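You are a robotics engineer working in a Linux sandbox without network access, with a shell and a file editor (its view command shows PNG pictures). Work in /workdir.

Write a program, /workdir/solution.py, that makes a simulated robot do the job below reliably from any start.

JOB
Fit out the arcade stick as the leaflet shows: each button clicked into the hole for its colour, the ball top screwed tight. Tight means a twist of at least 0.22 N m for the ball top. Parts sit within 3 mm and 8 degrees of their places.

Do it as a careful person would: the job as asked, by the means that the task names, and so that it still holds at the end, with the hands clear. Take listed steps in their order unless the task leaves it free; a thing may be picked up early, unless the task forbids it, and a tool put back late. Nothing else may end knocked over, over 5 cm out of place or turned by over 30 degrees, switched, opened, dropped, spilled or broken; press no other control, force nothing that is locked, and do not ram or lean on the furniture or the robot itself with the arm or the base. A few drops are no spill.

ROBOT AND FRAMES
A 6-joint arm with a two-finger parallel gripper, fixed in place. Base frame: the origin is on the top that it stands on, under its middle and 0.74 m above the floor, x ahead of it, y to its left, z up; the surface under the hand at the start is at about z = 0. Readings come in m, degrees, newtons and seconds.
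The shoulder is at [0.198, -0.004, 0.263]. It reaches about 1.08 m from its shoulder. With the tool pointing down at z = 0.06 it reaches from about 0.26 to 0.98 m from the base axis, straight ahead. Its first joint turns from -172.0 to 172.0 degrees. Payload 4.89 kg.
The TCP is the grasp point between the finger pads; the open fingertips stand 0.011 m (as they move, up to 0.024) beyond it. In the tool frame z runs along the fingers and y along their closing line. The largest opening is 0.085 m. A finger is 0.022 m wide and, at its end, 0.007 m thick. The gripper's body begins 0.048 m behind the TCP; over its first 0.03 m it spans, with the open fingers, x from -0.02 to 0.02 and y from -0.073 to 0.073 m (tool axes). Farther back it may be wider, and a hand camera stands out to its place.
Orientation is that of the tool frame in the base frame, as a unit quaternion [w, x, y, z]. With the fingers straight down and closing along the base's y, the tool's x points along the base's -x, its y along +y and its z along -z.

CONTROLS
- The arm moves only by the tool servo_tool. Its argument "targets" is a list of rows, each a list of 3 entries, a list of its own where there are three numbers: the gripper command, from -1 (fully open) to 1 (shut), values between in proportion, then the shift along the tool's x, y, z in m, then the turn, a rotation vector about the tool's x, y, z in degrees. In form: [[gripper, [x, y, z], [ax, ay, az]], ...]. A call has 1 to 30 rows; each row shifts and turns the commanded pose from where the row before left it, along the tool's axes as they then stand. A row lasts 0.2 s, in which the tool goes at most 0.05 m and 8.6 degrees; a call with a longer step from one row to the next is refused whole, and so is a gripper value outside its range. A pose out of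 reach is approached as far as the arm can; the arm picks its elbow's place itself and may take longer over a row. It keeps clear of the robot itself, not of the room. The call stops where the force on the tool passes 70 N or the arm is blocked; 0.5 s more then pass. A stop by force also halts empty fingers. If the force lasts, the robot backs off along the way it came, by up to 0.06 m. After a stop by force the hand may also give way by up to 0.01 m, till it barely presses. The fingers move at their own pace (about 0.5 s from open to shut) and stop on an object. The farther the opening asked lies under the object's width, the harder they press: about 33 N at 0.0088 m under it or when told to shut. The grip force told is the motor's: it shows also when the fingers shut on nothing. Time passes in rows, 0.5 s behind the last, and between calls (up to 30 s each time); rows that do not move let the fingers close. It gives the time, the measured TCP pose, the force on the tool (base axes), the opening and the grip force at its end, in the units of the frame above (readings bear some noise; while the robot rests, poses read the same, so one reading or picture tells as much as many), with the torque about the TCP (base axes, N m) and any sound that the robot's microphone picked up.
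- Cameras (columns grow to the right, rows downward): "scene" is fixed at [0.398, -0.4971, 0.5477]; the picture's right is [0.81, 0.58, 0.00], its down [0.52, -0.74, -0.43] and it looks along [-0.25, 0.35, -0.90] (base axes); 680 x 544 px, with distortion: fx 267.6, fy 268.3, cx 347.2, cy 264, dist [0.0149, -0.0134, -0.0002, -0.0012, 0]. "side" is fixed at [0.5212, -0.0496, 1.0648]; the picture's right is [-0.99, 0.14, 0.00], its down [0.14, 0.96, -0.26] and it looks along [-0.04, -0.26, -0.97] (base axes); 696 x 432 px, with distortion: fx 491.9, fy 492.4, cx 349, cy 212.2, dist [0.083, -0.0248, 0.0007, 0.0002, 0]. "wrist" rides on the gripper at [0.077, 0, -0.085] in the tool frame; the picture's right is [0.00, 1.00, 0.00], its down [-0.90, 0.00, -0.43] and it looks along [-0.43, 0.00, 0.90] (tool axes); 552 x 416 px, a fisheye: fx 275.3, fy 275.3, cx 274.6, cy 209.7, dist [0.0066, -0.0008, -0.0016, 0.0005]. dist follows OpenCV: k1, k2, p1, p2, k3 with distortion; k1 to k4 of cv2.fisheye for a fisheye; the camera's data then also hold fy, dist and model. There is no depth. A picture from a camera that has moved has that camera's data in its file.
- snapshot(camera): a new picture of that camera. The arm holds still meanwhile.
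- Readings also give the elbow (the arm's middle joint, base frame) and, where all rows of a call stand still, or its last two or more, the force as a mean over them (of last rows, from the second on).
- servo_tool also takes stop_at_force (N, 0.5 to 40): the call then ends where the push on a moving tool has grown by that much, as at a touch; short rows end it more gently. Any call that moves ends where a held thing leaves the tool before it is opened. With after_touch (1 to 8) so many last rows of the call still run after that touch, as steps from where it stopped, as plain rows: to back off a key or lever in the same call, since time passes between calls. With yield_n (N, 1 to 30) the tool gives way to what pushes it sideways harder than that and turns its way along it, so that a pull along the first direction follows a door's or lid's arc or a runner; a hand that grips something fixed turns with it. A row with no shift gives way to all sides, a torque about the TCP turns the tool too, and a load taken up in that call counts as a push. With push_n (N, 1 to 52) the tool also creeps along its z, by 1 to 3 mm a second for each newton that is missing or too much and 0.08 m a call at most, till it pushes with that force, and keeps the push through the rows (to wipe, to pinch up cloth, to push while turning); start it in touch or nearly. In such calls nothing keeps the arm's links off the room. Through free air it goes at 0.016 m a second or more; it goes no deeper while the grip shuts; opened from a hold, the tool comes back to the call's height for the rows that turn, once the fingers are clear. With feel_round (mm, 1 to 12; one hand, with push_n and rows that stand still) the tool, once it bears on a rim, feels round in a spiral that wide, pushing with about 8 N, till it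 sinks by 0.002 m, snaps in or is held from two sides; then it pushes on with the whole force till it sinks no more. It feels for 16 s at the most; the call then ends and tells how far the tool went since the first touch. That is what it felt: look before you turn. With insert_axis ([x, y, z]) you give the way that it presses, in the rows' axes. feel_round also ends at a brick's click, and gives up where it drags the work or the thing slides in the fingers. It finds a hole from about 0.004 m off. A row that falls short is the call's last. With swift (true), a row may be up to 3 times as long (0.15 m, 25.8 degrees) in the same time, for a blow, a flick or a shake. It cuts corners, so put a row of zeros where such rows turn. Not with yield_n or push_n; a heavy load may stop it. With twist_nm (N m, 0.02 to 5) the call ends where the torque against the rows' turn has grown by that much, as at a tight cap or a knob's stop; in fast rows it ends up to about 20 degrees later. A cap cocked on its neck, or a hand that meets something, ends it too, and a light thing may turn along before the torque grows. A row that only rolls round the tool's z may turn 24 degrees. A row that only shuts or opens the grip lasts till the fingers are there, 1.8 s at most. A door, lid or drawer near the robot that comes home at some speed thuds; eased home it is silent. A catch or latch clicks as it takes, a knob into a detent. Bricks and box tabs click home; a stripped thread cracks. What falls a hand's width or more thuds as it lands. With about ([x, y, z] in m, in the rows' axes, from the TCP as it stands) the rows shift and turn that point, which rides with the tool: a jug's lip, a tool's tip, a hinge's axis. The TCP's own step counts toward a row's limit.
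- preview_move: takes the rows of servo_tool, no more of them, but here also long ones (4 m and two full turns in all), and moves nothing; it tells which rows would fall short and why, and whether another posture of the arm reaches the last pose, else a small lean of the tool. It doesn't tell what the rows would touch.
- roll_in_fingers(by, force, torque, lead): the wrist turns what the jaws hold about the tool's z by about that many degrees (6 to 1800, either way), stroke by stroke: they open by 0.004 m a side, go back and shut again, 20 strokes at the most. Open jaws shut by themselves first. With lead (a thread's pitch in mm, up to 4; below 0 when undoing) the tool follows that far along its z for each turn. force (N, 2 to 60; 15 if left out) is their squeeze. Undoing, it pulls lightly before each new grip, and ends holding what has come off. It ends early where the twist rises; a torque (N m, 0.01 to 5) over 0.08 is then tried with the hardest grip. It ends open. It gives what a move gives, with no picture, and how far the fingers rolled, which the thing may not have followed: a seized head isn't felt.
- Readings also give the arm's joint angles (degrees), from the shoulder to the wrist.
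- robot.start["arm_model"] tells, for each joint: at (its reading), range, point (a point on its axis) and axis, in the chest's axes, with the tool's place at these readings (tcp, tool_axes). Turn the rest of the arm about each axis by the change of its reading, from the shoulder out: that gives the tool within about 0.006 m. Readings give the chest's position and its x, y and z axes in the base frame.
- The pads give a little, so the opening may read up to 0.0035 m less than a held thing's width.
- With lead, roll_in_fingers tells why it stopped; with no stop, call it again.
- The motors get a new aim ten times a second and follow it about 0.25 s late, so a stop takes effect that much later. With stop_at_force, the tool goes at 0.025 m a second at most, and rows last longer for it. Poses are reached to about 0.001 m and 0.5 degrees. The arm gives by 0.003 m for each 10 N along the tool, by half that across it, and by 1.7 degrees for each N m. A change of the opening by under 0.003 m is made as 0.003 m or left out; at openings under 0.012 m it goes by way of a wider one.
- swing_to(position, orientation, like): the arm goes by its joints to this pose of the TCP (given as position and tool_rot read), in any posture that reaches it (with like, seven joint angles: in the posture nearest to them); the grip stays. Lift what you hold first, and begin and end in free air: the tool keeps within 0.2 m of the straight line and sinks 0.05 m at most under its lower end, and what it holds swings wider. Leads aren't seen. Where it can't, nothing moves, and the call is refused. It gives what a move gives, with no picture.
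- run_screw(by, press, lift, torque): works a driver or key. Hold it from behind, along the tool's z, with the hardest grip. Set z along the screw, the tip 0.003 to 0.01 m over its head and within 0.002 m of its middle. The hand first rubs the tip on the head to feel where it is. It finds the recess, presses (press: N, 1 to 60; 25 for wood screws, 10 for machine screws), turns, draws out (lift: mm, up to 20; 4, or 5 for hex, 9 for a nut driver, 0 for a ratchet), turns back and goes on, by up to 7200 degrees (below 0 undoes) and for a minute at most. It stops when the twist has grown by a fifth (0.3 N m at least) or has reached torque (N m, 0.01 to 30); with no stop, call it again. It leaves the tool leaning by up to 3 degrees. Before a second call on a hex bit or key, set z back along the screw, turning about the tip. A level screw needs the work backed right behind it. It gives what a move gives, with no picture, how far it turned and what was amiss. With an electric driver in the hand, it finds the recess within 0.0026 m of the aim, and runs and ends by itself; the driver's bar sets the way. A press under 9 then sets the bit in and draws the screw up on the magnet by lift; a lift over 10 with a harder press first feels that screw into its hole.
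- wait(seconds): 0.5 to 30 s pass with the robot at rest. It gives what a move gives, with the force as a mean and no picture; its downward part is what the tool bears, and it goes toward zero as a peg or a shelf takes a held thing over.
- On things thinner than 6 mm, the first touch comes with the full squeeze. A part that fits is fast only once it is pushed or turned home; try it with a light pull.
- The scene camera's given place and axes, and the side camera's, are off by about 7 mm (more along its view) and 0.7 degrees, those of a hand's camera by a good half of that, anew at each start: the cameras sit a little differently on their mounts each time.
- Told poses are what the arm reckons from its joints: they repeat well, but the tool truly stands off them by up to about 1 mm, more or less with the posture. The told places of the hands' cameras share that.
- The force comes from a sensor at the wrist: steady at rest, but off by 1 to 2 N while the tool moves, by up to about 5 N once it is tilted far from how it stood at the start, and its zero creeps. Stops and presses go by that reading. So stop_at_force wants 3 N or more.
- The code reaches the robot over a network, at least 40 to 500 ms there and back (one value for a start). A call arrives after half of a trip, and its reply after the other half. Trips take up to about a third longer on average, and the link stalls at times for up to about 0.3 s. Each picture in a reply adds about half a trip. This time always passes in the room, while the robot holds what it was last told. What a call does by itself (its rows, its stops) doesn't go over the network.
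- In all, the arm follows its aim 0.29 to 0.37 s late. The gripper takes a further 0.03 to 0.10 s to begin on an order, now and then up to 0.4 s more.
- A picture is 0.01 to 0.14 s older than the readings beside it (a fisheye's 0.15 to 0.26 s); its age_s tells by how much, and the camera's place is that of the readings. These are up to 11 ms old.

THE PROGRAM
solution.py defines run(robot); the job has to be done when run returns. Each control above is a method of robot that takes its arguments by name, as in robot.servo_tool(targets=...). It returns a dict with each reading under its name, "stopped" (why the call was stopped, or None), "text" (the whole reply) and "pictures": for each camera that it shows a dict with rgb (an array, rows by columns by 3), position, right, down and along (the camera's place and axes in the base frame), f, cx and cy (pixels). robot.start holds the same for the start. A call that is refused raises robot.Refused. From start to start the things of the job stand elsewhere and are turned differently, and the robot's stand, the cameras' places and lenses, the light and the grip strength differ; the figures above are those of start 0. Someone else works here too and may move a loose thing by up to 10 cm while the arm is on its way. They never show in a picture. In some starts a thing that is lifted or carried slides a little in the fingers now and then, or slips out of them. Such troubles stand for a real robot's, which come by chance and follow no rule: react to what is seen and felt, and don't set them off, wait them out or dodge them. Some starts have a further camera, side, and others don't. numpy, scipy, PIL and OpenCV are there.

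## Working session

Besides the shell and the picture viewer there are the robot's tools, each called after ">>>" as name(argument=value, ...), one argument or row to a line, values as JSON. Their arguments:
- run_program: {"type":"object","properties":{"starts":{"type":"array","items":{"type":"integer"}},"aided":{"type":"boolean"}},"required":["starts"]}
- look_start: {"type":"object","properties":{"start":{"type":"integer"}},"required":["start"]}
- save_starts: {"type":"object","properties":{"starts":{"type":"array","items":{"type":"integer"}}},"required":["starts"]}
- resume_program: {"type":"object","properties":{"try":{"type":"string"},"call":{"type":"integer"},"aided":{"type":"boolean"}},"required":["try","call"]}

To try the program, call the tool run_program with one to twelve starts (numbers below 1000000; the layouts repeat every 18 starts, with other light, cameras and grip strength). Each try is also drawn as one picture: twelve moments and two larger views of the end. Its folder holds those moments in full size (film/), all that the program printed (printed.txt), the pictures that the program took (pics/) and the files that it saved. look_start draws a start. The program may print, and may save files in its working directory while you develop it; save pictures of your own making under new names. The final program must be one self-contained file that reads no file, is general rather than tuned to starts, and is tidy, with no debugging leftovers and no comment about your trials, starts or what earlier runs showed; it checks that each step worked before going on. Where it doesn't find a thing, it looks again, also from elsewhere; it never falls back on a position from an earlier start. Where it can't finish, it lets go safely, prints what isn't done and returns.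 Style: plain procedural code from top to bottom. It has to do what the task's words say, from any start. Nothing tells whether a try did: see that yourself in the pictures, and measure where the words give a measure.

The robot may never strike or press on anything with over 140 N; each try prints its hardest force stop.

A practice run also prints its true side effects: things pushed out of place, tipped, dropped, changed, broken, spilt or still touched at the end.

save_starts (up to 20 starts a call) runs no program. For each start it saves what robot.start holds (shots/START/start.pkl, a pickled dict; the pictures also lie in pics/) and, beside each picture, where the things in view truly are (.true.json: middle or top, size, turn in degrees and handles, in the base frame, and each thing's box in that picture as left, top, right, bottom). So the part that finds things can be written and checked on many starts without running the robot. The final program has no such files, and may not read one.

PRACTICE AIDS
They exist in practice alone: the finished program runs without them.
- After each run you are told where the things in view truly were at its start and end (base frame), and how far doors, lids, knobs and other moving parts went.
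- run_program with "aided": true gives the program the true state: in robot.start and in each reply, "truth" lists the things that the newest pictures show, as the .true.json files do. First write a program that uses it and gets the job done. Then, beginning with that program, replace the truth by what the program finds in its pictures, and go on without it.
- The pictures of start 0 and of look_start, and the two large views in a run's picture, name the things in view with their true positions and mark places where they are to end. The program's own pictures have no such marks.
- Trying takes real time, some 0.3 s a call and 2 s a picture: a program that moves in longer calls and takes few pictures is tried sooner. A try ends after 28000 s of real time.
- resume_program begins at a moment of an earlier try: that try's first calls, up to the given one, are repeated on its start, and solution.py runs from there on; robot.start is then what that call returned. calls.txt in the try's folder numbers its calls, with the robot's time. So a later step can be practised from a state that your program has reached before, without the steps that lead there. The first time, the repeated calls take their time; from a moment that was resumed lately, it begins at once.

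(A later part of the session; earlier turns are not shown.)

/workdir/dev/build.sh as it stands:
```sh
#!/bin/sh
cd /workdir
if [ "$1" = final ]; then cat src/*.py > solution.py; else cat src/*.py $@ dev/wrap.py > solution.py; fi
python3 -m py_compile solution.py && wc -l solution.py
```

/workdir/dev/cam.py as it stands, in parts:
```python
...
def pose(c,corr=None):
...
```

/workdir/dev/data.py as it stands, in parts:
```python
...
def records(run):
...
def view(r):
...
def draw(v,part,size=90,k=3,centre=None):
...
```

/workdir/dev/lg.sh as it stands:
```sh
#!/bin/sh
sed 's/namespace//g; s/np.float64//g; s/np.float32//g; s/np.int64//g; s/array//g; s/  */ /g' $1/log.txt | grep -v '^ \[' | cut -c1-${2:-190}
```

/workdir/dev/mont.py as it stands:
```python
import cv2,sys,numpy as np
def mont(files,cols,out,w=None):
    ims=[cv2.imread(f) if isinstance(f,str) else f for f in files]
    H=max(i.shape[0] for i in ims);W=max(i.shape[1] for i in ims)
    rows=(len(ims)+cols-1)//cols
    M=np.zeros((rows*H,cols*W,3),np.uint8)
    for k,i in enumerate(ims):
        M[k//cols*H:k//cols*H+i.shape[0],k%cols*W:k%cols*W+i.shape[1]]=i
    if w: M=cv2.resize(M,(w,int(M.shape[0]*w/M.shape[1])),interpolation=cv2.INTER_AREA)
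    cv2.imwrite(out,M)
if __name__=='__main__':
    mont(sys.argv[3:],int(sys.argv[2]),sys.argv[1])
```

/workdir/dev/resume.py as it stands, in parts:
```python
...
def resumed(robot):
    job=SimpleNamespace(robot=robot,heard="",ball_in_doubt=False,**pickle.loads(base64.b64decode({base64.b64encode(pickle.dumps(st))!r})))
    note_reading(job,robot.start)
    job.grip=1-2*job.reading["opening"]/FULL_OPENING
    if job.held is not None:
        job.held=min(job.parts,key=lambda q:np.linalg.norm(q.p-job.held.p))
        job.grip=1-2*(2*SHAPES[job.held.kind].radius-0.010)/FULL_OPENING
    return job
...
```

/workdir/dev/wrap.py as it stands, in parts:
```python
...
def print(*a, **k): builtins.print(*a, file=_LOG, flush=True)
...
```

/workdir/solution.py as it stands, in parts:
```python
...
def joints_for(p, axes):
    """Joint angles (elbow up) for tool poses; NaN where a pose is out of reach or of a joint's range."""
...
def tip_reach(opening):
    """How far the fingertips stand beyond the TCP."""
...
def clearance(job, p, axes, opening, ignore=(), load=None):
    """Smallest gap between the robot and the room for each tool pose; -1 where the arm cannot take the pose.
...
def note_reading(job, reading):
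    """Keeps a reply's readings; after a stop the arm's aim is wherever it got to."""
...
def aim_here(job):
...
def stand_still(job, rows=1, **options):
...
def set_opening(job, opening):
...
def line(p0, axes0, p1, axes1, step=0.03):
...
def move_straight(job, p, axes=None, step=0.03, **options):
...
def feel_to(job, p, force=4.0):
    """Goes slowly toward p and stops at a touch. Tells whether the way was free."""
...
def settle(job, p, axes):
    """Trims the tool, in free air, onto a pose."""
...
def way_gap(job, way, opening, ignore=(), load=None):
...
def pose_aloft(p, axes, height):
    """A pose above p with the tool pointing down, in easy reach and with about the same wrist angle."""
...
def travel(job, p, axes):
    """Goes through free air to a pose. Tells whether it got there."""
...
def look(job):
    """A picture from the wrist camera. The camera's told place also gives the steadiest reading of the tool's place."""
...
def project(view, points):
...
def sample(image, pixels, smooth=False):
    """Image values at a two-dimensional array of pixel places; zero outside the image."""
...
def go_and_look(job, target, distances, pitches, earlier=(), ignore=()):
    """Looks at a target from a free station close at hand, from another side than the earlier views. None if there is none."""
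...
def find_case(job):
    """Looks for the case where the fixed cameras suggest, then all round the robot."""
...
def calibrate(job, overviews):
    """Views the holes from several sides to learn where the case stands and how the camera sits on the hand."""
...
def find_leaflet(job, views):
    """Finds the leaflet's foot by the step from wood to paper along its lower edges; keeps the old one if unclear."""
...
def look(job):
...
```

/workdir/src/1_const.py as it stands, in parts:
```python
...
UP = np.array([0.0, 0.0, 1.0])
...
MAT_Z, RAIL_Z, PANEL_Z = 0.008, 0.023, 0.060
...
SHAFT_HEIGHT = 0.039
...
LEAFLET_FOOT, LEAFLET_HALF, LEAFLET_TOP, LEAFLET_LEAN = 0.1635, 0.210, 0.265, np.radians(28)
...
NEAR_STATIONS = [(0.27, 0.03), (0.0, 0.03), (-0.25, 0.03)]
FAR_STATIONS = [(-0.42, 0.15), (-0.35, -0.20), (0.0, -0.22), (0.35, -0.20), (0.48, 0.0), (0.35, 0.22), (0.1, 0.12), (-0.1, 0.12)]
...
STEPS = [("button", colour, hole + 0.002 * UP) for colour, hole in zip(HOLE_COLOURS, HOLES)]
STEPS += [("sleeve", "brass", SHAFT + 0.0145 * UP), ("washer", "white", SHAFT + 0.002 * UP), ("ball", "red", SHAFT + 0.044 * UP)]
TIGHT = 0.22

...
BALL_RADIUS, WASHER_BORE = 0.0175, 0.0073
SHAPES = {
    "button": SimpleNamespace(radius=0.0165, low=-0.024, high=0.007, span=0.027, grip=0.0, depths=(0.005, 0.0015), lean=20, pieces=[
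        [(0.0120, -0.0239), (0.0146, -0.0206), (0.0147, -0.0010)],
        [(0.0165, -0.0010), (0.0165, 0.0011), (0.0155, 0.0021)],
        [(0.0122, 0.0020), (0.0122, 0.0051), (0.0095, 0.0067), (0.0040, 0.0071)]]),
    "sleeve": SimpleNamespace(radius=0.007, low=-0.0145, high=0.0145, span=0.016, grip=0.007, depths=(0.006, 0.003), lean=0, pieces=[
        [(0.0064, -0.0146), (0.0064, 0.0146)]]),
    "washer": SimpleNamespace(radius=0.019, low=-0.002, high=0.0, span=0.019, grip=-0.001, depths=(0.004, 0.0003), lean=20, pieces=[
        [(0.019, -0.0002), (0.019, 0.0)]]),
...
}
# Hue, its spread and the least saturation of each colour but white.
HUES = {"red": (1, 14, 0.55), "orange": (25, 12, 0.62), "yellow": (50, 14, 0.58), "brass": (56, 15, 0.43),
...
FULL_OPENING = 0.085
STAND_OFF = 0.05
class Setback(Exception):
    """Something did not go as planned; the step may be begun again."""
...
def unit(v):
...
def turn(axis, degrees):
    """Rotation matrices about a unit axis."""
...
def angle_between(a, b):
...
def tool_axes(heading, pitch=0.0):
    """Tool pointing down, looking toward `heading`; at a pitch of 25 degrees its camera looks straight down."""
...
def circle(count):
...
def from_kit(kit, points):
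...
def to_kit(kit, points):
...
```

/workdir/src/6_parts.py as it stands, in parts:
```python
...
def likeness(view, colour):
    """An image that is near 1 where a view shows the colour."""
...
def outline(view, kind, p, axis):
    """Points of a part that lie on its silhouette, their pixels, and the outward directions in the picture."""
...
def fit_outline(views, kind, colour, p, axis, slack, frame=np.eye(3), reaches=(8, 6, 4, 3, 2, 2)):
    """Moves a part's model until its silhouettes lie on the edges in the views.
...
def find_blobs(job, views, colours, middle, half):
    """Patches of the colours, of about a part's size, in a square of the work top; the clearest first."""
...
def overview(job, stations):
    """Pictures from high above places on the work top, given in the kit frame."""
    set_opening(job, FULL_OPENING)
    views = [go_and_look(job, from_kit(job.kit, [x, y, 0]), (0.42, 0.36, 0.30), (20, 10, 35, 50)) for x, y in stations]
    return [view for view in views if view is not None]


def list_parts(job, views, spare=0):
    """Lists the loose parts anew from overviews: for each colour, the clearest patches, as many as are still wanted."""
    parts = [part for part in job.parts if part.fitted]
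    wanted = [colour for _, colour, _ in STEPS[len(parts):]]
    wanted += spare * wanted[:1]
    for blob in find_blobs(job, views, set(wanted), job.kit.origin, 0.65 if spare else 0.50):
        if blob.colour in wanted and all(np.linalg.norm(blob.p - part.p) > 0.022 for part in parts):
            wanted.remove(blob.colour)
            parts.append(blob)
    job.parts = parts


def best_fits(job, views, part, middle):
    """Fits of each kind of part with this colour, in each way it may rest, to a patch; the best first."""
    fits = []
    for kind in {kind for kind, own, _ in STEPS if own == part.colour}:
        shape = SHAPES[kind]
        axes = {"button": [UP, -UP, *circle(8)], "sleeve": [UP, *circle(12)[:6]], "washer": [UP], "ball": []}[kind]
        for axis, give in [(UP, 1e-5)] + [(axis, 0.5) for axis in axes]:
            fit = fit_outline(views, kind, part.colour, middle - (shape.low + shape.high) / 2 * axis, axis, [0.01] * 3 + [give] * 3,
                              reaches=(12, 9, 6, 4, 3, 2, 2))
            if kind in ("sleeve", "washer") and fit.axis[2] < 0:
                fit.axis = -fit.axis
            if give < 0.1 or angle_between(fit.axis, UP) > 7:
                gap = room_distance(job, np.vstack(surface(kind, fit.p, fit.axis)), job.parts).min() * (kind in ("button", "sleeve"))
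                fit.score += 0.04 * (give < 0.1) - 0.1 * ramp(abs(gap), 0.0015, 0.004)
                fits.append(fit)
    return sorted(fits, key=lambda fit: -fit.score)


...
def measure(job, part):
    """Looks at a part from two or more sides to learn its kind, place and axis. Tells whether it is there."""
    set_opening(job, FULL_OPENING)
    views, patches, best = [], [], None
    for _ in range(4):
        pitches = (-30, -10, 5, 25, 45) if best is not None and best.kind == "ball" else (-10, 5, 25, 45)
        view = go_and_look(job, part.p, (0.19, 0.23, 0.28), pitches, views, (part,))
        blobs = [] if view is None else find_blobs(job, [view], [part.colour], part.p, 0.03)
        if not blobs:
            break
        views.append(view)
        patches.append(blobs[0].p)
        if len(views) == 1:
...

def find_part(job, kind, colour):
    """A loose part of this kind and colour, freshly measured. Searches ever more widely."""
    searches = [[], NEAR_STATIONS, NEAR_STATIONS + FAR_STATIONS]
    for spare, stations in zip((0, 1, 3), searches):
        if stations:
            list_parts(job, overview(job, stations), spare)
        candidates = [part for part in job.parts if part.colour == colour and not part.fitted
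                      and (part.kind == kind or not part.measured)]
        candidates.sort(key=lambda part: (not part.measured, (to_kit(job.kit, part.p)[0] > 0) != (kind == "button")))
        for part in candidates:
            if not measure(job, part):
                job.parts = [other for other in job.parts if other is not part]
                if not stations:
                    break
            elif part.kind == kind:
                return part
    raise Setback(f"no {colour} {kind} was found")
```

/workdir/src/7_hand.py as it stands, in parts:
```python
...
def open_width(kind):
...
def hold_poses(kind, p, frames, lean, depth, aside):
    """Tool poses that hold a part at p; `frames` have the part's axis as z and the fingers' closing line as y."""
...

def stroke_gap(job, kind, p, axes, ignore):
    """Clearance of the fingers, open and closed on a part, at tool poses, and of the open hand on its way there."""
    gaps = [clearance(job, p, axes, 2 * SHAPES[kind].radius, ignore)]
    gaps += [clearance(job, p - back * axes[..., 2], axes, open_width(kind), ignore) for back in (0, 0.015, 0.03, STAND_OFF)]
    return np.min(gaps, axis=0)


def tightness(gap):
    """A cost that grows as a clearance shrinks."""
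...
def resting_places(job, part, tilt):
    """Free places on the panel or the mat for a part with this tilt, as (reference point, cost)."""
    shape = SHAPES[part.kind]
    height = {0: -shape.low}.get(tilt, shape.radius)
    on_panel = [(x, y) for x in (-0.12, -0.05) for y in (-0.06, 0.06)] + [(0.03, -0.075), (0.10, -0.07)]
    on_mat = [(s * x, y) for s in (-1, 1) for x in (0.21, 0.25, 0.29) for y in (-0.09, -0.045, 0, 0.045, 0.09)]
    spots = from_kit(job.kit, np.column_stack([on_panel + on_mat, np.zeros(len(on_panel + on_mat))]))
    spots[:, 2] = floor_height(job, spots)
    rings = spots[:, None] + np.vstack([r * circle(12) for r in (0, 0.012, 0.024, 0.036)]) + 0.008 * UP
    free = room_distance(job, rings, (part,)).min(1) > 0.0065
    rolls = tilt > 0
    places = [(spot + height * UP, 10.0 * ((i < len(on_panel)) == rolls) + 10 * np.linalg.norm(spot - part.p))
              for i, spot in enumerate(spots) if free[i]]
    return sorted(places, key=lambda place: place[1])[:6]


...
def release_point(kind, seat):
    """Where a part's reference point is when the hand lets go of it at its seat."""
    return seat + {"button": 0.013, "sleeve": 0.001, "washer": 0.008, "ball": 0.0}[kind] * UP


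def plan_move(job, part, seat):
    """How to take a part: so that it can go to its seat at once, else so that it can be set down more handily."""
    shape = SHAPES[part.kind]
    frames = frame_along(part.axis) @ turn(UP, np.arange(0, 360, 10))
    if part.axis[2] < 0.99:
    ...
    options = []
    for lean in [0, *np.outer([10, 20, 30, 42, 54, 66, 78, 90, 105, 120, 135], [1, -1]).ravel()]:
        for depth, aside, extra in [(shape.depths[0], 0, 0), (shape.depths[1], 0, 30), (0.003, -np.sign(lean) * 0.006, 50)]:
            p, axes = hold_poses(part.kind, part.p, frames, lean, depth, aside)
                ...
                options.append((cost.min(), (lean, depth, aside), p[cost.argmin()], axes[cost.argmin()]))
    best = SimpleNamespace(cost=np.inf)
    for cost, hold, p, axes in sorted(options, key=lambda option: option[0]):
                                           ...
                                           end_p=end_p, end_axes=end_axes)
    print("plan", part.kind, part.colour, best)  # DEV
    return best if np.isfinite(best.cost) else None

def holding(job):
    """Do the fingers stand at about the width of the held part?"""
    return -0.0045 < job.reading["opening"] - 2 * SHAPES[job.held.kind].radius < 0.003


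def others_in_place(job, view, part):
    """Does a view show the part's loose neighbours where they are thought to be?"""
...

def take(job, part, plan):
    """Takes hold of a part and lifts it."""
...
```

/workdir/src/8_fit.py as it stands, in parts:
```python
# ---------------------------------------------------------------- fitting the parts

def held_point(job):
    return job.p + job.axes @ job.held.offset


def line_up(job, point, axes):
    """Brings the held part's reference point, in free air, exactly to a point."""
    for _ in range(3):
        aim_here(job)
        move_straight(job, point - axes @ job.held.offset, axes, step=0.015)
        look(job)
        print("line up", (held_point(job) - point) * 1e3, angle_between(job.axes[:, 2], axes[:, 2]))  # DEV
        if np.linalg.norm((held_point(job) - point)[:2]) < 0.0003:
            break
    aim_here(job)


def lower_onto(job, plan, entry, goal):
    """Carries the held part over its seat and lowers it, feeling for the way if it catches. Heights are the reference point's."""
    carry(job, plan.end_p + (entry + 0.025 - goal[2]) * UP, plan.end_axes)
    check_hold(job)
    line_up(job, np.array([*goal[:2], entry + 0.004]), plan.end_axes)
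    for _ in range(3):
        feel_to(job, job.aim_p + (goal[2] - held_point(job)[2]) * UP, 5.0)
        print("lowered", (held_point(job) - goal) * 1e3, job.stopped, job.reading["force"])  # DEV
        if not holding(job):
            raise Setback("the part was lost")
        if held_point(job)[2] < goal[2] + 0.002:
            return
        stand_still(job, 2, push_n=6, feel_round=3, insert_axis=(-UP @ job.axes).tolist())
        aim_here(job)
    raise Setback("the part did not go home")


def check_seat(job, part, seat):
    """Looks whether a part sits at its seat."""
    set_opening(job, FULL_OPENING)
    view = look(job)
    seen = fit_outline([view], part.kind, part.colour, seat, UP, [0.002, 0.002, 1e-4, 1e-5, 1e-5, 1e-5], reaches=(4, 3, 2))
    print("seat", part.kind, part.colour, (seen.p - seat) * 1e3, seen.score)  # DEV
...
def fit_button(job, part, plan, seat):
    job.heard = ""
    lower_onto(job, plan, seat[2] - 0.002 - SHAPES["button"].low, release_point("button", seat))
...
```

```bash
cd /workdir && dev/lg.sh runs/019_start36 260
```

```text
open mean [ 0.011 -0.116 -0.005 -0.73 -0.01 1.5 ] sd [0.01 0.01 0. 0.09 0.11 0.06] op 0.0509 gf 0.0 140.7
None 50.8 [-100.0]
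open mean [ 0.113 -0.052 0.001 -0.28 -0.69 1.66 ] sd [0.01 0.02 0. 0.1 0.09 0.09] op 0.0456 gf 0.0 -49.4
0.033 mean [ 0.005 -0.079 -0.012 -0.65 0.39 1.29 ] sd [0.02 0.02 0.01 0.12 0.13 0.14] op 0.0346 gf 3.3
0.03 mean [-0.051 -0.064 -0.017 -0.48 0.41 1.41 ] sd [0.02 0.02 0.01 0.12 0.11 0.09] op 0.0346 gf 18.6
0.026 mean [-0.038 -0.084 -0.009 -0.61 0.3 1.23 ] sd [0.02 0.02 0. 0.16 0.13 0.11] op 0.0346 gf 29.1
0.0 mean [-0.058 -0.093 -0.014 -0.65 0.44 1.34 ] sd [0.02 0.01 0. 0.07 0.1 0.12] op 0.0346 gf 29.1
0 -44.5 0.03 [-104.0] mean [-0.098 -0.07 0.01 -0.433 0.717 1.55 ] sd [0.01 0.01 0.01 0.07 0.09 0.08] op 0.0346 gf 29.4 
1 -39.4 0.03 [-110.0] mean [ 0.013 -0.092 0.005 -0.65 -0.05 1.333] sd [0.02 0.02 0. 0.11 0.11 0.12] op 0.0346 gf 29.3 
2 -34.6 0.05 [-114.0] mean [-0.018 -0.23 0.033 -1.617 0.267 1.45 ] sd [0.01 0.01 0.01 0.07 0.07 0.1 ] op 0.0346 gf 28.9 
3 -29.5 0.05 [-119.0] mean [-0.062 -0.123 0.025 -0.733 0.5 1.1 ] sd [0.01 0.02 0.01 0.14 0.1 0. ] op 0.0346 gf 29.3 
4 -24.3 0.03 [-125.0] mean [ 0.015 -0.108 0.012 -0.667 -0.05 0.883] sd [0.01 0.01 0.01 0.07 0.11 0.09] op 0.0346 gf 28.9 
5 -19.6 0.03 [-129.0] mean [-0.035 -0.048 0.01 -0.133 0.35 1.733] sd [0.02 0.01 0.01 0.09 0.14 0.07] op 0.0346 gf 29.5 
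6 -14.5 0.02 [-134.0] mean [-0.043 -0.143 0.01 -0.883 0.317 1.767] sd [0.02 0.02 0.01 0.11 0.11 0.11] op 0.0346 gf 29.6 
7 -9.3 0.04 [-139.0] mean [-0.085 -0.16 0.018 -1.067 0.55 1.767] sd [0.01 0.01 0.01 0.07 0.1 0.07] op 0.0346 gf 29.0 
8 -4.6 0.02 [-144.0] mean [-0.002 -0.243 0.003 -1.633 -0.033 2.117] sd [0.01 0.01 0.01 0.09 0.11 0.07] op 0.0346 gf 29.6 
9 0.5 0.02 [-149.0] mean [-0.04 -0.228 -0.022 -1.383 0.167 1.167] sd [0.02 0.02 0.01 0.09 0.16 0.05] op 0.0346 gf 29.0 
10 5.7 0.04 [-154.0] mean [ 0.083 -0.125 0.018 -0.617 -0.6 1.3 ] sd [0.01 0.01 0. 0.09 0.08 0.06] op 0.0346 gf 29.1 
11 10.5 0.04 [-159.0] mean [-0.178 -0.013 0.007 0.033 0.55 1.583] sd [0.02 0.02 0.01 0.11 0.13 0.11] op 0.0346 gf 29.2 
12 15.6 0.04 [-164.0] mean [ 0.032 -0.135 0.02 -0.55 -0.217 1.433] sd [0.01 0.01 0.01 0.08 0.04 0.07] op 0.0346 gf 29.3 
13 20.6 0.05 [-169.0] mean [-0.127 -0.17 0.005 -0.967 0.783 1.65 ] sd [0.01 0.02 0.01 0.25 0.13 0.08] op 0.0346 gf 29.3 
14 25.4 0.04 [-174.0] mean [-0.053 -0.025 0.013 -0.033 0.367 1.533] sd [0.02 0.02 0.01 0.14 0.09 0.11] op 0.0346 gf 28.6 
15 30.5 0.07 [-179.0] mean [-0.043 -0.113 0.015 -0.567 0.217 2.017] sd [0.01 0.02 0.01 0.12 0.07 0.07] op 0.0346 gf 29.1 
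16 35.4 0.09 [176.0] mean [-0.063 -0.063 0.017 -0.267 0.417 1.633] sd [0.02 0.01 0.01 0.07 0.13 0.07] op 0.0346 gf 28.5 
17 40.4 0.11 [171.0] mean [-0.008 -0.053 0.033 -0.167 0.133 2. ] sd [0.01 0.02 0.01 0.12 0.12 0.06] op 0.0346 gf 29.1 
18 45.3 0.16 [166.0] mean [-0.097 -0.25 0.035 -1.45 0.633 1.833] sd [0.05 0.07 0.02 0.46 0.21 0.35] op 0.0346 gf 29.0 
19 50.4 0.21 [161.0] mean [-0.06 -0.102 0.053 0.067 0.7 1.467] sd [0.05 0.06 0.01 0.46 0.28 0.29] op 0.0346 gf 29.1 
20 55.3 0.13 [161.0] mean [-0.082 -0.083 0.015 -0.817 -0.183 2.3 ] sd [0.04 0.04 0.03 0.47 0.13 0.26] op 0.0338 gf 28.3 
21 60.2 0.23 [159.0] mean [-0.032 -0.183 0.052 -0.983 0.7 1.733] sd [0.07 0.05 0.02 0.27 0.26 0.14] op 0.0334 gf 28.3 
22 65.0 0.33 [156.0] mean [ 0. -0.123 0.075 -0.15 -0.167 1.6 ] sd [0.07 0.04 0.03 0.46 0.36 0.36] op 0.0334 gf 28.1 
23 69.8 0.36 [153.0] mean [-0.14 -0.2 0.093 -0.367 1.067 1.667] sd [0.07 0.05 0.03 0.6 0.38 0.31] op 0.0338 gf 28.1 
24 74.9 0.4 [149.0] mean [-0.117 -0.112 0.117 -0.183 1.483 2.517] sd [0.07 0.09 0.02 0.88 0.63 0.49] op 0.0338 gf 28.8 
25 79.7 0.39 [147.0] mean [-0.157 -0.155 0.143 3.117 0.55 1.1 ] sd [0.06 0.09 0.03 0.85 0.65 0.06] op 0.0338 gf 29.0 
26 85.1 0.2 [146.0] mean [ 0.047 -0.207 0.112 2.783 -0.883 0.95 ] sd [0.07 0.09 0.03 0.57 0.38 0.1 ] op 0.0346 gf 29.2 
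27 90.1 0.24 [146.0] mean [-0.015 -0.198 0.09 -1.683 0.267 0.65 ] sd [0.09 0.11 0.04 0.93 0.76 0.08] op 0.0346 gf 29.4 
28 95.2 0.18 [146.0] mean [-0.052 -0.163 0.048 0.017 -0.433 1.483] sd [0.07 0.11 0.03 0.34 0.24 0.04] op 0.0338 gf 28.6 
29 99.8 0.35 [145.0] mean [ 0.047 -0.183 0.13 3.017 -0.617 1.567] sd [0.04 0.06 0.03 0.37 0.16 0.09] op 0.0338 gf 28.8 
real time 616 cpu 2
```

```bash
cd /workdir
cat > /tmp/a.py <<'E'
from data import *
globals().update(G)
R=records('/workdir/runs/011_start36');R2=records('/workdir/runs/016_start36');R3=records('/workdir/runs/011_start42')
H=[R[i] for i in (88,89,90,79,80,83)]+[r for r in R2 if r['held'] and ('check_hold' in r['tag'])]+[r for r in R3 if r['held'] and r['held'].colour=='red'][:2]
ims=[]
for r in H:
    v=view(r);h=r['held'];p=v.told_p+r['mount'].offset-v.tool_axes@r['mount'].eye
    part=SimpleNamespace(kind=h.kind,p=p+v.tool_axes@h.offset,axis=v.tool_axes@h.held_axis)
    v.rgb=v.rgb**0.7*(0.75+0.25*v.free[...,None]);v.rgb[...,2]+=0.15*(1-v.free)
    ims.append(draw(v,part,130,2))
import mont;mont.mont(ims[:18],6,'/tmp/m.png')
E
dev/py /tmp/a.py
```

```text
(no output)
```

View /tmp/m.png

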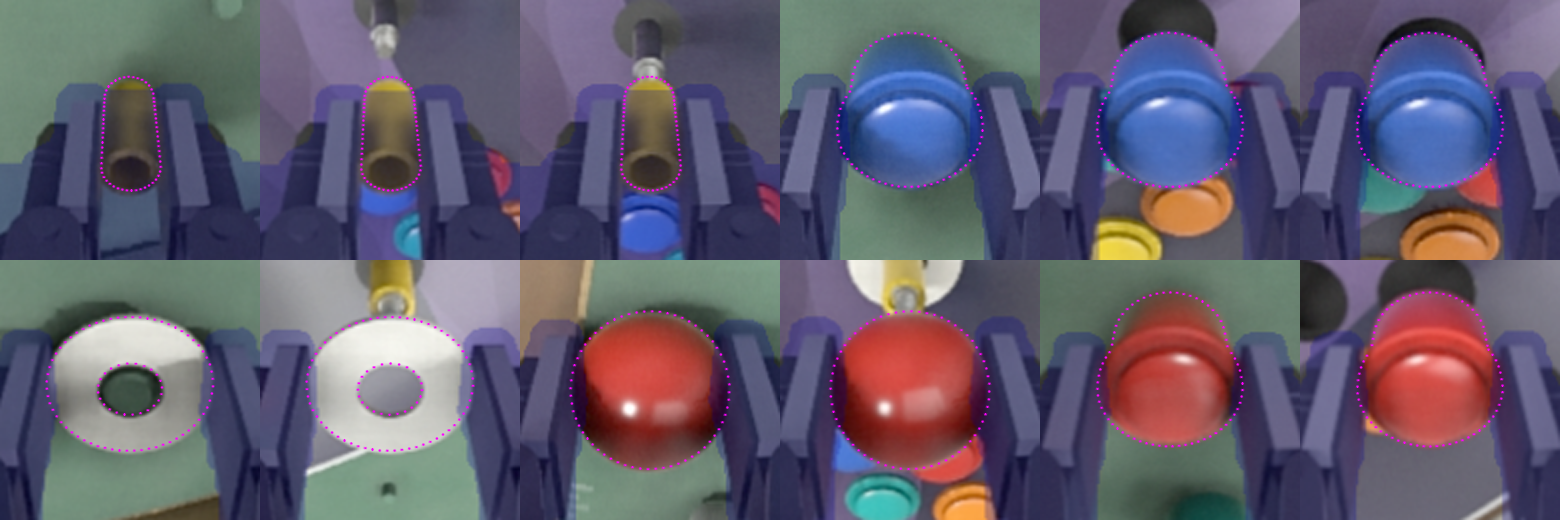

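```bash
cd /workdir && cat > dev/t_hand.py <<'E'
from data import *
globals().update(G)
H=[r for run in sys.argv[1:] for r in records(run) if r['held'] and ('check_hold' in r['tag'] or 'line_up' in r['tag'])]
rng=np.random.default_rng(0)
res={}
for r in H:
    v=view(r);h=r['held'];A=v.tool_axes;p=v.told_p+r['mount'].offset-A@r['mount'].eye
    v.free=np.ones_like(v.free)
    ray=unit(h.offset-r['mount'].eye);across=np.cross(ray,[0,1,0])
    for mode in (0,1):
        d=rng.normal(size=3)*[.003,0,.003]*mode;ang=rng.normal()*6*mode
        sl=[0.003,0.0003,0.003,0.005,0.1,0.005] if h.kind!='ball' else [0.003,0.0003,0.003,1e-5,1e-5,1e-5]
        f=fit_outline([v],h.kind,h.colour,p+A@(h.offset+d),A@turn([0,1,0],ang)@h.held_axis,sl,A,reaches=(12,9,6,4,3,2,2) if mode else (4,3,2,2))
        e=((f.p-p)@A-h.offset)*1e3;a=f.axis@A
        res.setdefault((h.kind,mode),[]).append([e@across,e@ray,np.degrees(np.cross(h.held_axis,a)[1]),f.score])
for k,x in sorted(res.items()):
    print(k,len(x),'mean',np.mean(x,0).round(2),'sd',np.std(x,0).round(2),'min',np.min(x,0).round(2),'max',np.max(x,0).round(2))
E
dev/py dev/t_hand.py runs/011_* runs/016_start36 runs/012_start36
```

```text
('ball', 0) 5 mean [ 0.31  0.04 -0.    0.73] sd [0.07 0.11 0.   0.07] min [ 0.24 -0.11 -0.    0.68] max [0.41 0.17 0.   0.86]
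('ball', 1) 5 mean [ 0.32  0.17 -3.86  0.72] sd [0.06 0.17 4.23 0.07] min [  0.25  -0.05 -10.06   0.68] max [0.43 0.44 0.84 0.85]
('button', 0) 71 mean [ 0.21 -0.    1.04  0.69] sd [0.46 0.75 1.94 0.08] min [-0.86 -1.81 -3.23  0.45] max [1.15 2.1  5.3  0.85]
('button', 1) 71 mean [ 0.57 -0.27  0.71  0.65] sd [1.82 2.87 4.45 0.15] min [ -3.1  -16.01 -11.39   0.19] max [10.32  8.5  19.46  0.85]
('sleeve', 0) 3 mean [ 0.95 -2.98 -0.81  0.8 ] sd [0.03 2.02 1.77 0.06] min [ 0.91 -5.73 -3.1   0.71] max [ 0.97 -0.93  1.22  0.86]
('sleeve', 1) 3 mean [ 2.25 -6.44  0.11  0.63] sd [ 4.39  4.87 13.39  0.2 ] min [ -2.35 -13.27 -15.38   0.39] max [ 8.16 -2.27 17.3   0.87]
('washer', 0) 7 mean [ 0.54 -0.37 -0.82  0.71] sd [0.09 0.43 0.82 0.04] min [ 0.42 -1.19 -2.79  0.65] max [ 0.7   0.03 -0.19  0.8 ]
('washer', 1) 7 mean [-0.06 -0.34  2.18  0.65] sd [1.48 0.87 7.14 0.16] min [-3.69 -1.6  -2.78  0.27] max [ 0.71  1.38 19.54  0.8 ]
```

```bash
cd /workdir && python3 - <<'E'
s=open('src/1_const.py').read()
s=s.replace('''# Hue, its spread''','''SHAPES["head"] = SimpleNamespace(pieces=SHAPES["button"].pieces[1:])  # what shows of a button in its hole
# Hue, its spread''')
open('src/1_const.py','w').write(s)
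E
cat > dev/t_seat.py <<'E'
from data import *
globals().update(G)
for run in sys.argv[1:]:
  for r in records(run):
    if 'check_seat' not in r['tag']: continue
    v=view(r);n=sum(p.fitted for p in r['parts']) if '016' not in run else (9 if 'shaft' in r['tag'] else 10)
    kind,colour,seat=STEPS[n];seat=from_kit(r['kit'],seat);k='head' if kind=='button' else kind
    f=fit_outline([v],k,colour,seat,UP,[.0007,.0007,.004,1e-5,1e-5,1e-5],reaches=(6,4,3,2))
    o=from_kit(r['kit'],STEPS[7 if n<7 else 0][2]) if kind=='button' else seat+[0.03,0,0]
    g=fit_outline([v],k,colour,o,UP,[.0007,.0007,.004,1e-5,1e-5,1e-5],reaches=(6,4,3,2))
    print(run[-2:],kind,colour,((f.p-seat)*1e3).round(1),f.score.round(2),' neg',g.score.round(2))
E
dev/py dev/t_seat.py runs/011_* runs/016_start36
```

```text
36 button white [0.4 0.4 0.7] 0.79  neg 0.4
36 button yellow [-0.1 -0.1  2.3] 1.09  neg 0.81
36 button orange [-0.3 -0.2  2. ] 1.07  neg 0.81
36 button red [-0.1 -0.1  1.2] 0.62  neg 0.27
36 button white [-0.2 -0.4  1.5] 0.92  neg 0.08
36 button green [-0.5 -0.2  1.1] 0.93  neg 0.83
36 button teal [-0.6  0.3  2.6] 0.66  neg 0.38
36 button blue [-0.5  0.   1.4] 0.95  neg 0.68
36 sleeve brass [0.2 0.2 0.5] 1.0  neg 0.15
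42 button white [-0.1  0.2  2.3] 0.93  neg 0.22
42 button yellow [ 0.1 -0.1  2.1] 1.08  neg 0.54
42 button orange [ 0.1 -0.1  1.7] 1.06  neg 0.79
42 button red [-0.   0.   1.8] 1.0  neg 0.75
47 button white [ 0.2 -0.2  2.1] 0.84  neg 0.15
47 button yellow [-0.4  0.1  2.5] 1.05  neg 0.25
47 button orange [-0.1  0.   1.8] 1.02  neg 0.75
47 button red [ 0.1 -0.3  1.4] 0.69  neg 0.33
36 washer white [-0.3 -0.3  0.6] 0.73  neg 0.1
36 ball red [0.3 0.8 0.4] 1.0  neg 0.1
```

```bash
cd /workdir && python3 - <<'E'
s=open('src/6_parts.py').read()
a=s.index('def list_parts');b=s.index('def best_fits')
s=s[:a]+'''def list_parts(job, views, half=0.5):
    """Lists the loose parts anew from overviews: of each colour the clearest patches, as many as are still wanted.

    The other patches are kept as doubts.
    """
    job.parts, job.doubts, job.listed_at = [part for part in job.parts if part.fitted], [], job.reading["time_s"]
    wanted = [colour for _, colour, _ in STEPS[len(job.parts):]]
    for blob in find_blobs(job, views, set(wanted), job.kit.origin, half):
        if all(np.linalg.norm((blob.p - part.p)[:2]) > 0.022 for part in job.parts):
            if blob.colour in wanted:
                wanted.remove(blob.colour)
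                job.parts.append(blob)
            else:
                job.doubts.append(blob)
    print("listed", [(part.colour, part.p.round(3), round(float(part.score), 2)) for part in job.parts if not part.fitted])  # DEV


def survey(job, stations, half=0.5):
    views = overview(job, stations)
    find_leaflet(job, views[:3])
    list_parts(job, views, half)


'''+s[b:]
s=s.replace('''"washer": [UP], "ball": []}[kind]''','''"washer": [UP, *unit(circle(6) + 1.4 * UP)], "ball": []}[kind]''')
a=s.index('def find_part')
s=s[:a]+'''def find_part(job, kind, colour):
    """A loose part of this kind and colour, freshly measured. Searches ever more widely."""
    for stations, half, doubts in (([], 0, 0), (NEAR_STATIONS, 0.5, 2), (NEAR_STATIONS + FAR_STATIONS, 0.7, 6)):
        if stations:
            survey(job, stations, half)
        listed = [part for part in job.parts if part.colour == colour and not part.fitted and (part.kind == kind or not part.measured)]
        listed.sort(key=lambda part: (not part.measured, (to_kit(job.kit, part.p)[0] > 0) != (kind == "button")))
        for part in listed + [blob for blob in job.doubts if blob.colour == colour][:doubts]:
            job.parts = [other for other in job.parts if other is not part]
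            if measure(job, part):
                job.parts = [other for other in job.parts if other.fitted or np.linalg.norm(other.p - part.p) > 0.018] + [part]
                if part.kind == kind:
                    return part
            elif not stations:
                break
    raise Setback(f"no {colour} {kind} was found")


'''
s=s.replace('''    set_opening(job, FULL_OPENING)
    views, patches, best = [], [], None
''','''    set_opening(job, FULL_OPENING)
    views, patches, best = [], [], None
    job.parts.append(part)
''').replace('''    job.parts.append(part)
    for _ in range(4):''','''    for _ in range(4):''')
s=s.replace('''            job.parts = [other for other in job.parts if other is not part]
            if measure(job, part):
                job.parts = [other for other in job.parts if other.fitted or np.linalg.norm(other.p - part.p) > 0.018] + [part]
                if part.kind == kind:
                    return part
            elif not stations:
                break
''','''            found = measure(job, part)
            job.parts = [other for other in job.parts if other.fitted or np.linalg.norm(other.p - part.p) > 0.018] + found * [part]
            if found and part.kind == kind:
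                return part
            if not found and not stations:
                break
''')
open('src/6_parts.py','w').write(s)

s=open('src/7_hand.py').read()
s=s.replace('''def stroke_gap(''','''def ways_to_hold(kind):
    """Holds as (lean, depth, aside), each with its cost.

    The pads close on the part's axis, `depth` behind the fingertips and `aside` from their middle. A washer that lies
    flat is taken with the pads' corners, from just above, and the hand feels its way down from there.
    """
    leans = [0, *np.outer([10, 20, 30, 42, 54, 66, 78, 90, 105, 120, 135], [1, -1]).ravel()]
    holds = [((lean, SHAPES[kind].depths[0], 0), 0) for lean in leans]
    if kind == "washer":
        return holds + [((lean, -0.001, -np.sign(lean) * 0.011), 50) for lean in (20, -20)]
    holds += [((lean, SHAPES[kind].depths[1], 0), 30) for lean in leans]
    return holds + [((lean, 0.003, -np.sign(lean) * 0.006), 50) for lean in leans]


def stroke_gap(''')
a=s.index('    for lean in [0, *np.outer([10, 20, 30, 42, 54, 66, 78, 90, 105, 120, 135], [1, -1]).ravel()]:\n        for depth');b=s.index('    best = SimpleNamespace(cost=np.inf)')
s=s[:a]+'''    for hold, extra in ways_to_hold(part.kind):
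        p, axes = hold_poses(part.kind, part.p, frames, *hold)
        tool_tilt = angle_between(axes[..., 2], -UP)
        p, axes, tool_tilt = p[tool_tilt < 68], axes[tool_tilt < 68], tool_tilt[tool_tilt < 68]
        if len(p):
            cost = tightness(stroke_gap(job, part.kind, p, axes, (part,))) + extra + 0.01 * tool_tilt ** 2 + 0.5 * abs(hold[0])
            cost += np.nan_to_num(2 * np.abs(joints_for(p, axes)[:, 5] - wrist)) + 40 * np.abs(axes[:, 2, 1])
            options.append((cost.min(), hold, p[cost.argmin()], axes[cost.argmin()]))
'''+s[b:]
s=s.replace('''    rolls = tilt > 0
    places = [(spot + height * UP, 10.0 * ((i < len(on_panel)) == rolls) + 10 * np.linalg.norm(spot - part.p))
''','''    panel_cost = 5 if tilt == 0 else 60
    places = [(spot + height * UP, panel_cost * (i < len(on_panel)) + 10 * np.linalg.norm(spot - part.p))
''').replace("return sorted(places, key=lambda place: place[1])[:6]","return sorted(places, key=lambda place: place[1])[:12]")
s=s.replace('''    print("plan", part.kind, part.colour, best)  # DEV''','''    print("plan", part.kind, part.colour, round(best.cost), np.isfinite(best.cost) and (best.hold, best.direct, "tilt", angle_between(best.axes[:, 2], -UP).round(), to_kit(job.kit, best.end_p), angle_between(best.end_axes[:, 2], -UP).round()))  # DEV''')
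a=s.index('def holding');b=s.index('def others_in_place')
s=s[:a]+'''def holding(job):
    """Do the fingers press on something of about the held part's width?"""
    return job.reading["grip_force"] > 8 and -0.0045 < job.reading["opening"] - 2 * SHAPES[job.held.kind].radius < 0.003


'''+s[b:]
a=s.index('def take(')
s=s[:a]+'''def reach_for(job, part, plan):
    """Brings the open fingers round a part, after a last look that it and its neighbours have stayed put."""
    set_opening(job, open_width(part.kind))
    if not travel(job, plan.p - STAND_OFF * plan.axes[:, 2], plan.axes):
        raise Setback("the way to the part was not free")
    view = look(job)
    seen = fit_outline([view], part.kind, part.colour, part.p, part.axis, [0.01, 0.01, 1e-4, 1e-5, 1e-5, 1e-5], reaches=(5, 3, 2, 2))
    print("before grasp", (seen.p - part.p) * 1e3, round(seen.score, 2))  # DEV
    if seen.score < 0.4 or np.linalg.norm(seen.p - part.p) > 0.003:
        raise Setback("the part has moved")
    if job.reading["time_s"] > job.listed_at + 45 and not others_in_place(job, view, part):
        survey(job, NEAR_STATIONS)
        raise Setback("another part has moved")
    goal, part.p = plan.p + seen.p - part.p, seen.p
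    aim_here(job)
    move_straight(job, goal - 0.034 * plan.axes[:, 2], plan.axes)
    if not feel_to(job, goal):
        raise Setback("the fingers met something")
    settle(job, goal, plan.axes)


def take(job, part, plan):
    """Takes hold of a part and lifts it."""
    reach_for(job, part, plan)
    squeezes = [0.010]
    if plan.hold[1] < 0:
        set_opening(job, 0.042)
        feel_to(job, job.aim_p - 0.007 * UP, 3.0)
        move_straight(job, job.aim_p - 0.002 * UP)
        squeezes = [0.001, 0.005]
    for squeeze in squeezes:
        set_opening(job, 2 * SHAPES[part.kind].radius - squeeze)
        stand_still(job, 2)
    job.held = part
    view = look(job)
    part.offset, part.held_axis = (part.p - job.p) @ job.axes * [1, 0, 1], unit(part.axis @ job.axes * [1, 0, 1])
    part.taken_at = (job.p, plan.axes)
    if not holding(job):
        job.held = None
        raise Setback("the grip is not on the part")
    fit_in_hand(job, view)  # DEV
    rises = [0.05 * UP, -0.05 * plan.axes[:, 2]]
    gaps = [way_gap(job, line(job.p, plan.axes, job.p + rise, plan.axes, 0.01)[2:], job.reading["opening"], (part,)).min() for rise in rises]
    if not move_straight(job, job.aim_p + rises[np.minimum(gaps, 0.004).argmax()], step=0.015) or not holding(job):
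        raise Setback("the part was lost in lifting")


def held_point(job):
    return job.p + job.axes @ job.held.offset


def fit_in_hand(job, view):
    """Sees how the held part sits in the fingers."""
    part = job.held
    view.free = np.ones_like(view.free)
    give = 1e-5 if part.kind == "ball" else 0.1
    seen = fit_outline([view], part.kind, part.colour, held_point(job), job.axes @ part.held_axis,
                       [0.003, 0.0003, 0.003, 1e-5, give, 1e-5], job.axes, reaches=(8, 6, 4, 3, 2, 2))
    print("in hand", part.kind, ((seen.p - job.p) @ job.axes - part.offset) * 1e3, angle_between(seen.axis @ job.axes, part.held_axis).round(1), round(seen.score, 2))  # DEV
    return seen


def carry(job, p, axes):
    """Carries the held part to a tool pose."""
    if not travel(job, p, axes) or not holding(job):
        raise Setback("the part did not get there")


def let_go(job):
    """Opens the fingers and draws them back along the tool."""
    part = job.held
    part.p, part.axis, job.held = held_point(job), job.axes @ part.held_axis, None
    set_opening(job, 2 * SHAPES[part.kind].radius + 0.007)
    stand_still(job)
    move_straight(job, job.aim_p - STAND_OFF * job.aim_axes[:, 2], step=0.015)


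def set_down(job, p, axes):
    """Lowers the held part until it rests, and lets go."""
    carry(job, p + 0.03 * UP, axes)
    fit_in_hand(job, look(job))  # DEV
    aim_here(job)
    move_straight(job, p + 0.015 * UP, axes)
    feel_to(job, p - 0.006 * UP, 3.0)
    let_go(job)


def recover(job):
    """Gets the hand empty and into free air. A held part goes back to where it was taken from."""
    aim_here(job)
    if job.held is not None and holding(job):
        move_straight(job, job.p + 0.04 * UP, step=0.015)
        try:
            set_down(job, *job.held.taken_at)
        except Setback:
            if holding(job):
                feel_to(job, job.aim_p - job.aim_p[2] * UP)
                let_go(job)
        job.held = None
    else:
        job.held = None
        set_opening(job, max(job.reading["opening"], 0.045))
        move_straight(job, job.aim_p - 0.04 * job.aim_axes[:, 2], step=0.015)


'''
open('src/7_hand.py','w').write(s)

open('src/8_fit.py','w').write('''# ---------------------------------------------------------------- fitting the parts

def upright(axes):
    """The tool pointing straight down, with its fingers turned as they are."""
    return tool_axes(np.degrees(np.arctan2(-axes[0, 1], axes[1, 1])))


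def line_up(job, point, axes):
    """Brings the held part's reference point, in free air, exactly to a point."""
    for gain in (1.0, 0.7, 0.7):
        aim_here(job)
        move_straight(job, job.p + gain * (point - axes @ job.held.offset - job.p), axes, step=0.015)
        view = look(job)
        print("line up", (held_point(job) - point) * 1e3)  # DEV
        if np.linalg.norm((held_point(job) - point)[:2]) < 0.0004:
            break
    fit_in_hand(job, view)  # DEV
    aim_here(job)


def lower_onto(job, plan, seat):
    """Carries the held part over its seat and lowers it there, feeling for the way if it catches."""
    kind = job.held.kind
    goal = release_point(kind, seat)
    entry = job.kit.origin[2] + PANEL_Z + SHAFT_HEIGHT * (kind != "button") - SHAPES[kind].low
    carry(job, plan.end_p + (entry + 0.025 - goal[2]) * UP, plan.end_axes)
    fit_in_hand(job, look(job))  # DEV
    line_up(job, np.array([*goal[:2], entry + 0.005]), plan.end_axes)
    for _ in range(3):
        feel_to(job, job.aim_p + (goal[2] - held_point(job)[2]) * UP, 5.0)
        print("lowered", (held_point(job) - goal) * 1e3, bool(job.stopped), job.reading["force"])  # DEV
        if not holding(job):
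            raise Setback("the part was lost")
        if held_point(job)[2] < goal[2] + 0.0015:
            return
        stand_still(job, 2, push_n=6, feel_round=4, insert_axis=(-UP @ job.axes).tolist())
        print("felt round", (held_point(job) - goal) * 1e3, job.stopped)  # DEV
        aim_here(job)
    job.ball_in_doubt = kind == "ball"
    raise Setback("the part did not go home")


def height_over_seat(view, kind, colour, seat):
    """How far above its seat a view shows a part; infinite if it is not there."""
    kind = "head" if kind == "button" else kind
    seen = fit_outline([view], kind, colour, seat, UP, [0.0007, 0.0007, 0.004, 1e-5, 1e-5, 1e-5], reaches=(8, 6, 4, 3, 2))
    inside = 0.7 * outline(view, kind, seen.p, UP)[1] + 0.3 * project(view, seen.p)
    filled = sample(likeness(view, colour), inside[None]).mean()
    print("seat", kind, colour, (seen.p - seat) * 1e3, round(seen.score, 2), round(filled, 2))  # DEV
    return seen.p[2] - seat[2] if seen.score > 0.4 and filled > 0.3 else np.inf


def is_seated(job, kind, colour, seat, tolerance):
    """Looks whether a part sits at its seat: from where the hand is, if it is above it, then from other sides."""
    set_opening(job, FULL_OPENING)
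    views = [look(job)] if np.linalg.norm((job.p - seat)[:2]) < 0.04 else []
    while not any(height_over_seat(view, kind, colour, seat) < tolerance for view in views[-1:]):
        view = go_and_look(job, seat + 0.01 * UP, (0.19, 0.23), (-10, 5), views) if len(views) < 3 else None
        if view is None:
            return False
        views.append(view)
    return True


def bring(job, kind, colour, seat):
    """Finds a part, stands it up or moves it into the open if need be, and lowers it onto its seat. It is still held then."""
    for _ in range(5):
        part = find_part(job, kind, colour)
        plan = plan_move(job, part, seat)
        if plan is None:
            raise Setback("no way was found to take the part")
        take(job, part, plan)
        if plan.direct:
            lower_onto(job, plan, seat)
            return
        job.ball_in_doubt = False
        set_down(job, plan.end_p, plan.end_axes)
    raise Setback("the part could not be stood up")


def over_seat(job, p, opening):
    """Takes the upright hand to a place above the panel, turning it no more than it has to."""
    set_opening(job, opening)
    for spin in (0, 30, -30, 60, -60, 90, -90, 180):
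        axes = turn(UP, spin) @ upright(job.axes)
        if clearance(job, p, axes, opening)[0] > 0.003 and travel(job, p, axes):
            return
    raise Setback("the way to the seat was not free")


def click_in(job, seat):
    """Presses a button that lies in its hole, with the shut fingertips, until it clicks."""
    top = seat + (SHAPES["button"].high + tip_reach(0)) * UP
    over_seat(job, top + 0.018 * UP, 0)
    feel_to(job, top - 0.004 * UP)
    loose = job.p[2]
    print("touch", (job.p - top) * 1e3)  # DEV
    for force in (20, 28, 36):
        feel_to(job, job.aim_p - 0.018 * UP, force)
        print("press", force, (job.p - top) * 1e3, job.heard.strip())  # DEV
        if "snap" in job.heard:
            break
    sunk = loose - job.p[2] > 0.0008 and job.p[2] < top[2] + 0.001
    move_straight(job, top + 0.04 * UP)
    if "snap" not in job.heard and not sunk:
        raise Setback("the button did not click")


def roll_ball(job, by, torque):
    """Turns the ball top on by strokes. Tells whether the twist rose to the torque."""
    note_reading(job, job.robot.roll_in_fingers(by=by, force=20, torque=torque, lead=THREAD_PITCH))
    print("rolled", job.p, job.reading["fingers rolled"], job.stopped)  # DEV
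    job.grip = 1 - 2 * job.reading["opening"] / FULL_OPENING
    aim_here(job)
    if "nothing" in str(job.stopped):
        raise Setback("the ball top is not in the fingers")
    return "torque asked" in str(job.stopped)


def screw_tight(job, seat):
    """Screws the ball top down the shaft until the twist stands well above the one asked for."""
    hold = (tip_reach(2 * BALL_RADIUS) - SHAPES["ball"].depths[0]) * UP
    if job.held is None:
        over_seat(job, seat + hold + STAND_OFF * UP, open_width("ball"))
        feel_to(job, seat + hold + 0.003 * UP)
    else:
        feel_to(job, job.aim_p - 0.006 * UP)
    job.held = None
    for torque in TIGHT * np.repeat([1.36, 1.15], [5, 2]):
        tight = roll_ball(job, 720, torque)
        settle(job, np.array([*seat[:2], job.p[2]]), upright(job.axes))
        if tight:
            roll_ball(job, 30, torque)
            break
    move_straight(job, job.aim_p + STAND_OFF * UP, step=0.015)
    if not tight or not is_seated(job, "ball", "red", seat, 0.002):
        raise Setback("the ball top did not come tight at the end of its thread")


def do_step(job, kind, colour, seat):
    """Fits one part, beginning again after a setback. Tells whether it is done."""
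    job.heard, lowered = "", False
    tolerance = {"button": 0.006, "sleeve": 0.0025, "washer": 0.0025, "ball": 0.009}[kind]
    for attempt in range(8):
        print("\\n==", kind, colour, job.reading["time_s"])  # DEV
        try:
            if attempt == 0 or not is_seated(job, kind, colour, seat, tolerance):
                bring(job, kind, colour, seat)
                if kind != "ball":
                    let_go(job)
                    if not is_seated(job, kind, colour, seat, tolerance):
                        raise Setback("the part is not at its seat")
            job.parts = [part for part in job.parts if part.fitted or np.linalg.norm((part.p - seat)[:2]) > 0.02]
            if kind == "button":
                click_in(job, seat)
            if kind == "ball":
                screw_tight(job, seat)
            job.parts.append(SimpleNamespace(kind=kind, colour=colour, p=seat, axis=UP, measured=True, fitted=True))
            return True
        except Setback as setback:
            print(f"The {colour} {kind}: {setback}.")
            print("SETBACK", job.stopped)  # DEV
            recover(job)
    return False


# ---------------------------------------------------------------- the job

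def start_job(robot):
    job = SimpleNamespace(robot=robot, heard="", grip=-1.0, held=None, parts=[], kit=None, ball_in_doubt=False,
                          leaflet=SimpleNamespace(origin=np.array([0, LEAFLET_FOOT, 0]), heading=0.0, half=LEAFLET_HALF + 0.1))
    note_reading(job, robot.start)
    aim_here(job)
    wrist = robot.start["pictures"]["wrist"]
    job.mount = SimpleNamespace(eye=(np.array(wrist["position"]) - job.p) @ job.axes, gaze=np.array(wrist["along"]) @ job.axes,
                                offset=np.zeros(3), shift=np.zeros(3), spin=np.zeros(3))
    return job


def run(robot):
    job, done = start_job(robot), 0
    try:
        job.kit = find_case(job)
        views = overview(job, NEAR_STATIONS)
        find_leaflet(job, views)
        calibrate(job, views)
        find_leaflet(job, views)
        list_parts(job, views)
        print(job.kit, job.mount, job.leaflet, sep="\\n")  # DEV
        for kind, colour, seat in STEPS:
            if not do_step(job, kind, colour, from_kit(job.kit, seat)):
                break
            done += 1
    except (Setback, robot.Refused) as trouble:
        print(f"Stopped: {trouble}.")
        recover(job)
    if job.kit is not None:
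        travel(job, *pose_aloft(job.p, job.axes, 0.3))
    for kind, colour, _ in STEPS[done:]:
        print(f"Not done: the {colour} {kind}.")
    if done == len(STEPS):
        print("All parts are fitted and the ball top is tight.")
''')
s=open('src/7_hand.py').read()
s=s.replace('"washer": 0.008, "ball": 0.0}','"washer": 0.008, "ball": 0.007}')
open('src/7_hand.py','w').write(s)
s=open('src/1_const.py').read()
s=s.replace("TIGHT = 0.22","TIGHT, THREAD_PITCH = 0.22, 1.0  # N m, mm").replace("depths=(0.004, 0.0003)","depths=(0.004,)")
open('src/1_const.py','w').write(s)
s=open('src/8_fit.py').read()
s=s.replace('job.heard, lowered = "", False','job.heard = ""')
open('src/8_fit.py','w').write(s)
E
sed -i 's/job=SimpleNamespace(robot=robot,heard="",ball_in_doubt=False,/job=SimpleNamespace(robot=robot,heard="",ball_in_doubt=False,doubts=[],listed_at=0,/' dev/resume.py
dev/build.sh; python3 -m pyflakes solution.py 2>/dev/null | head
```

```text
1404 solution.py
```

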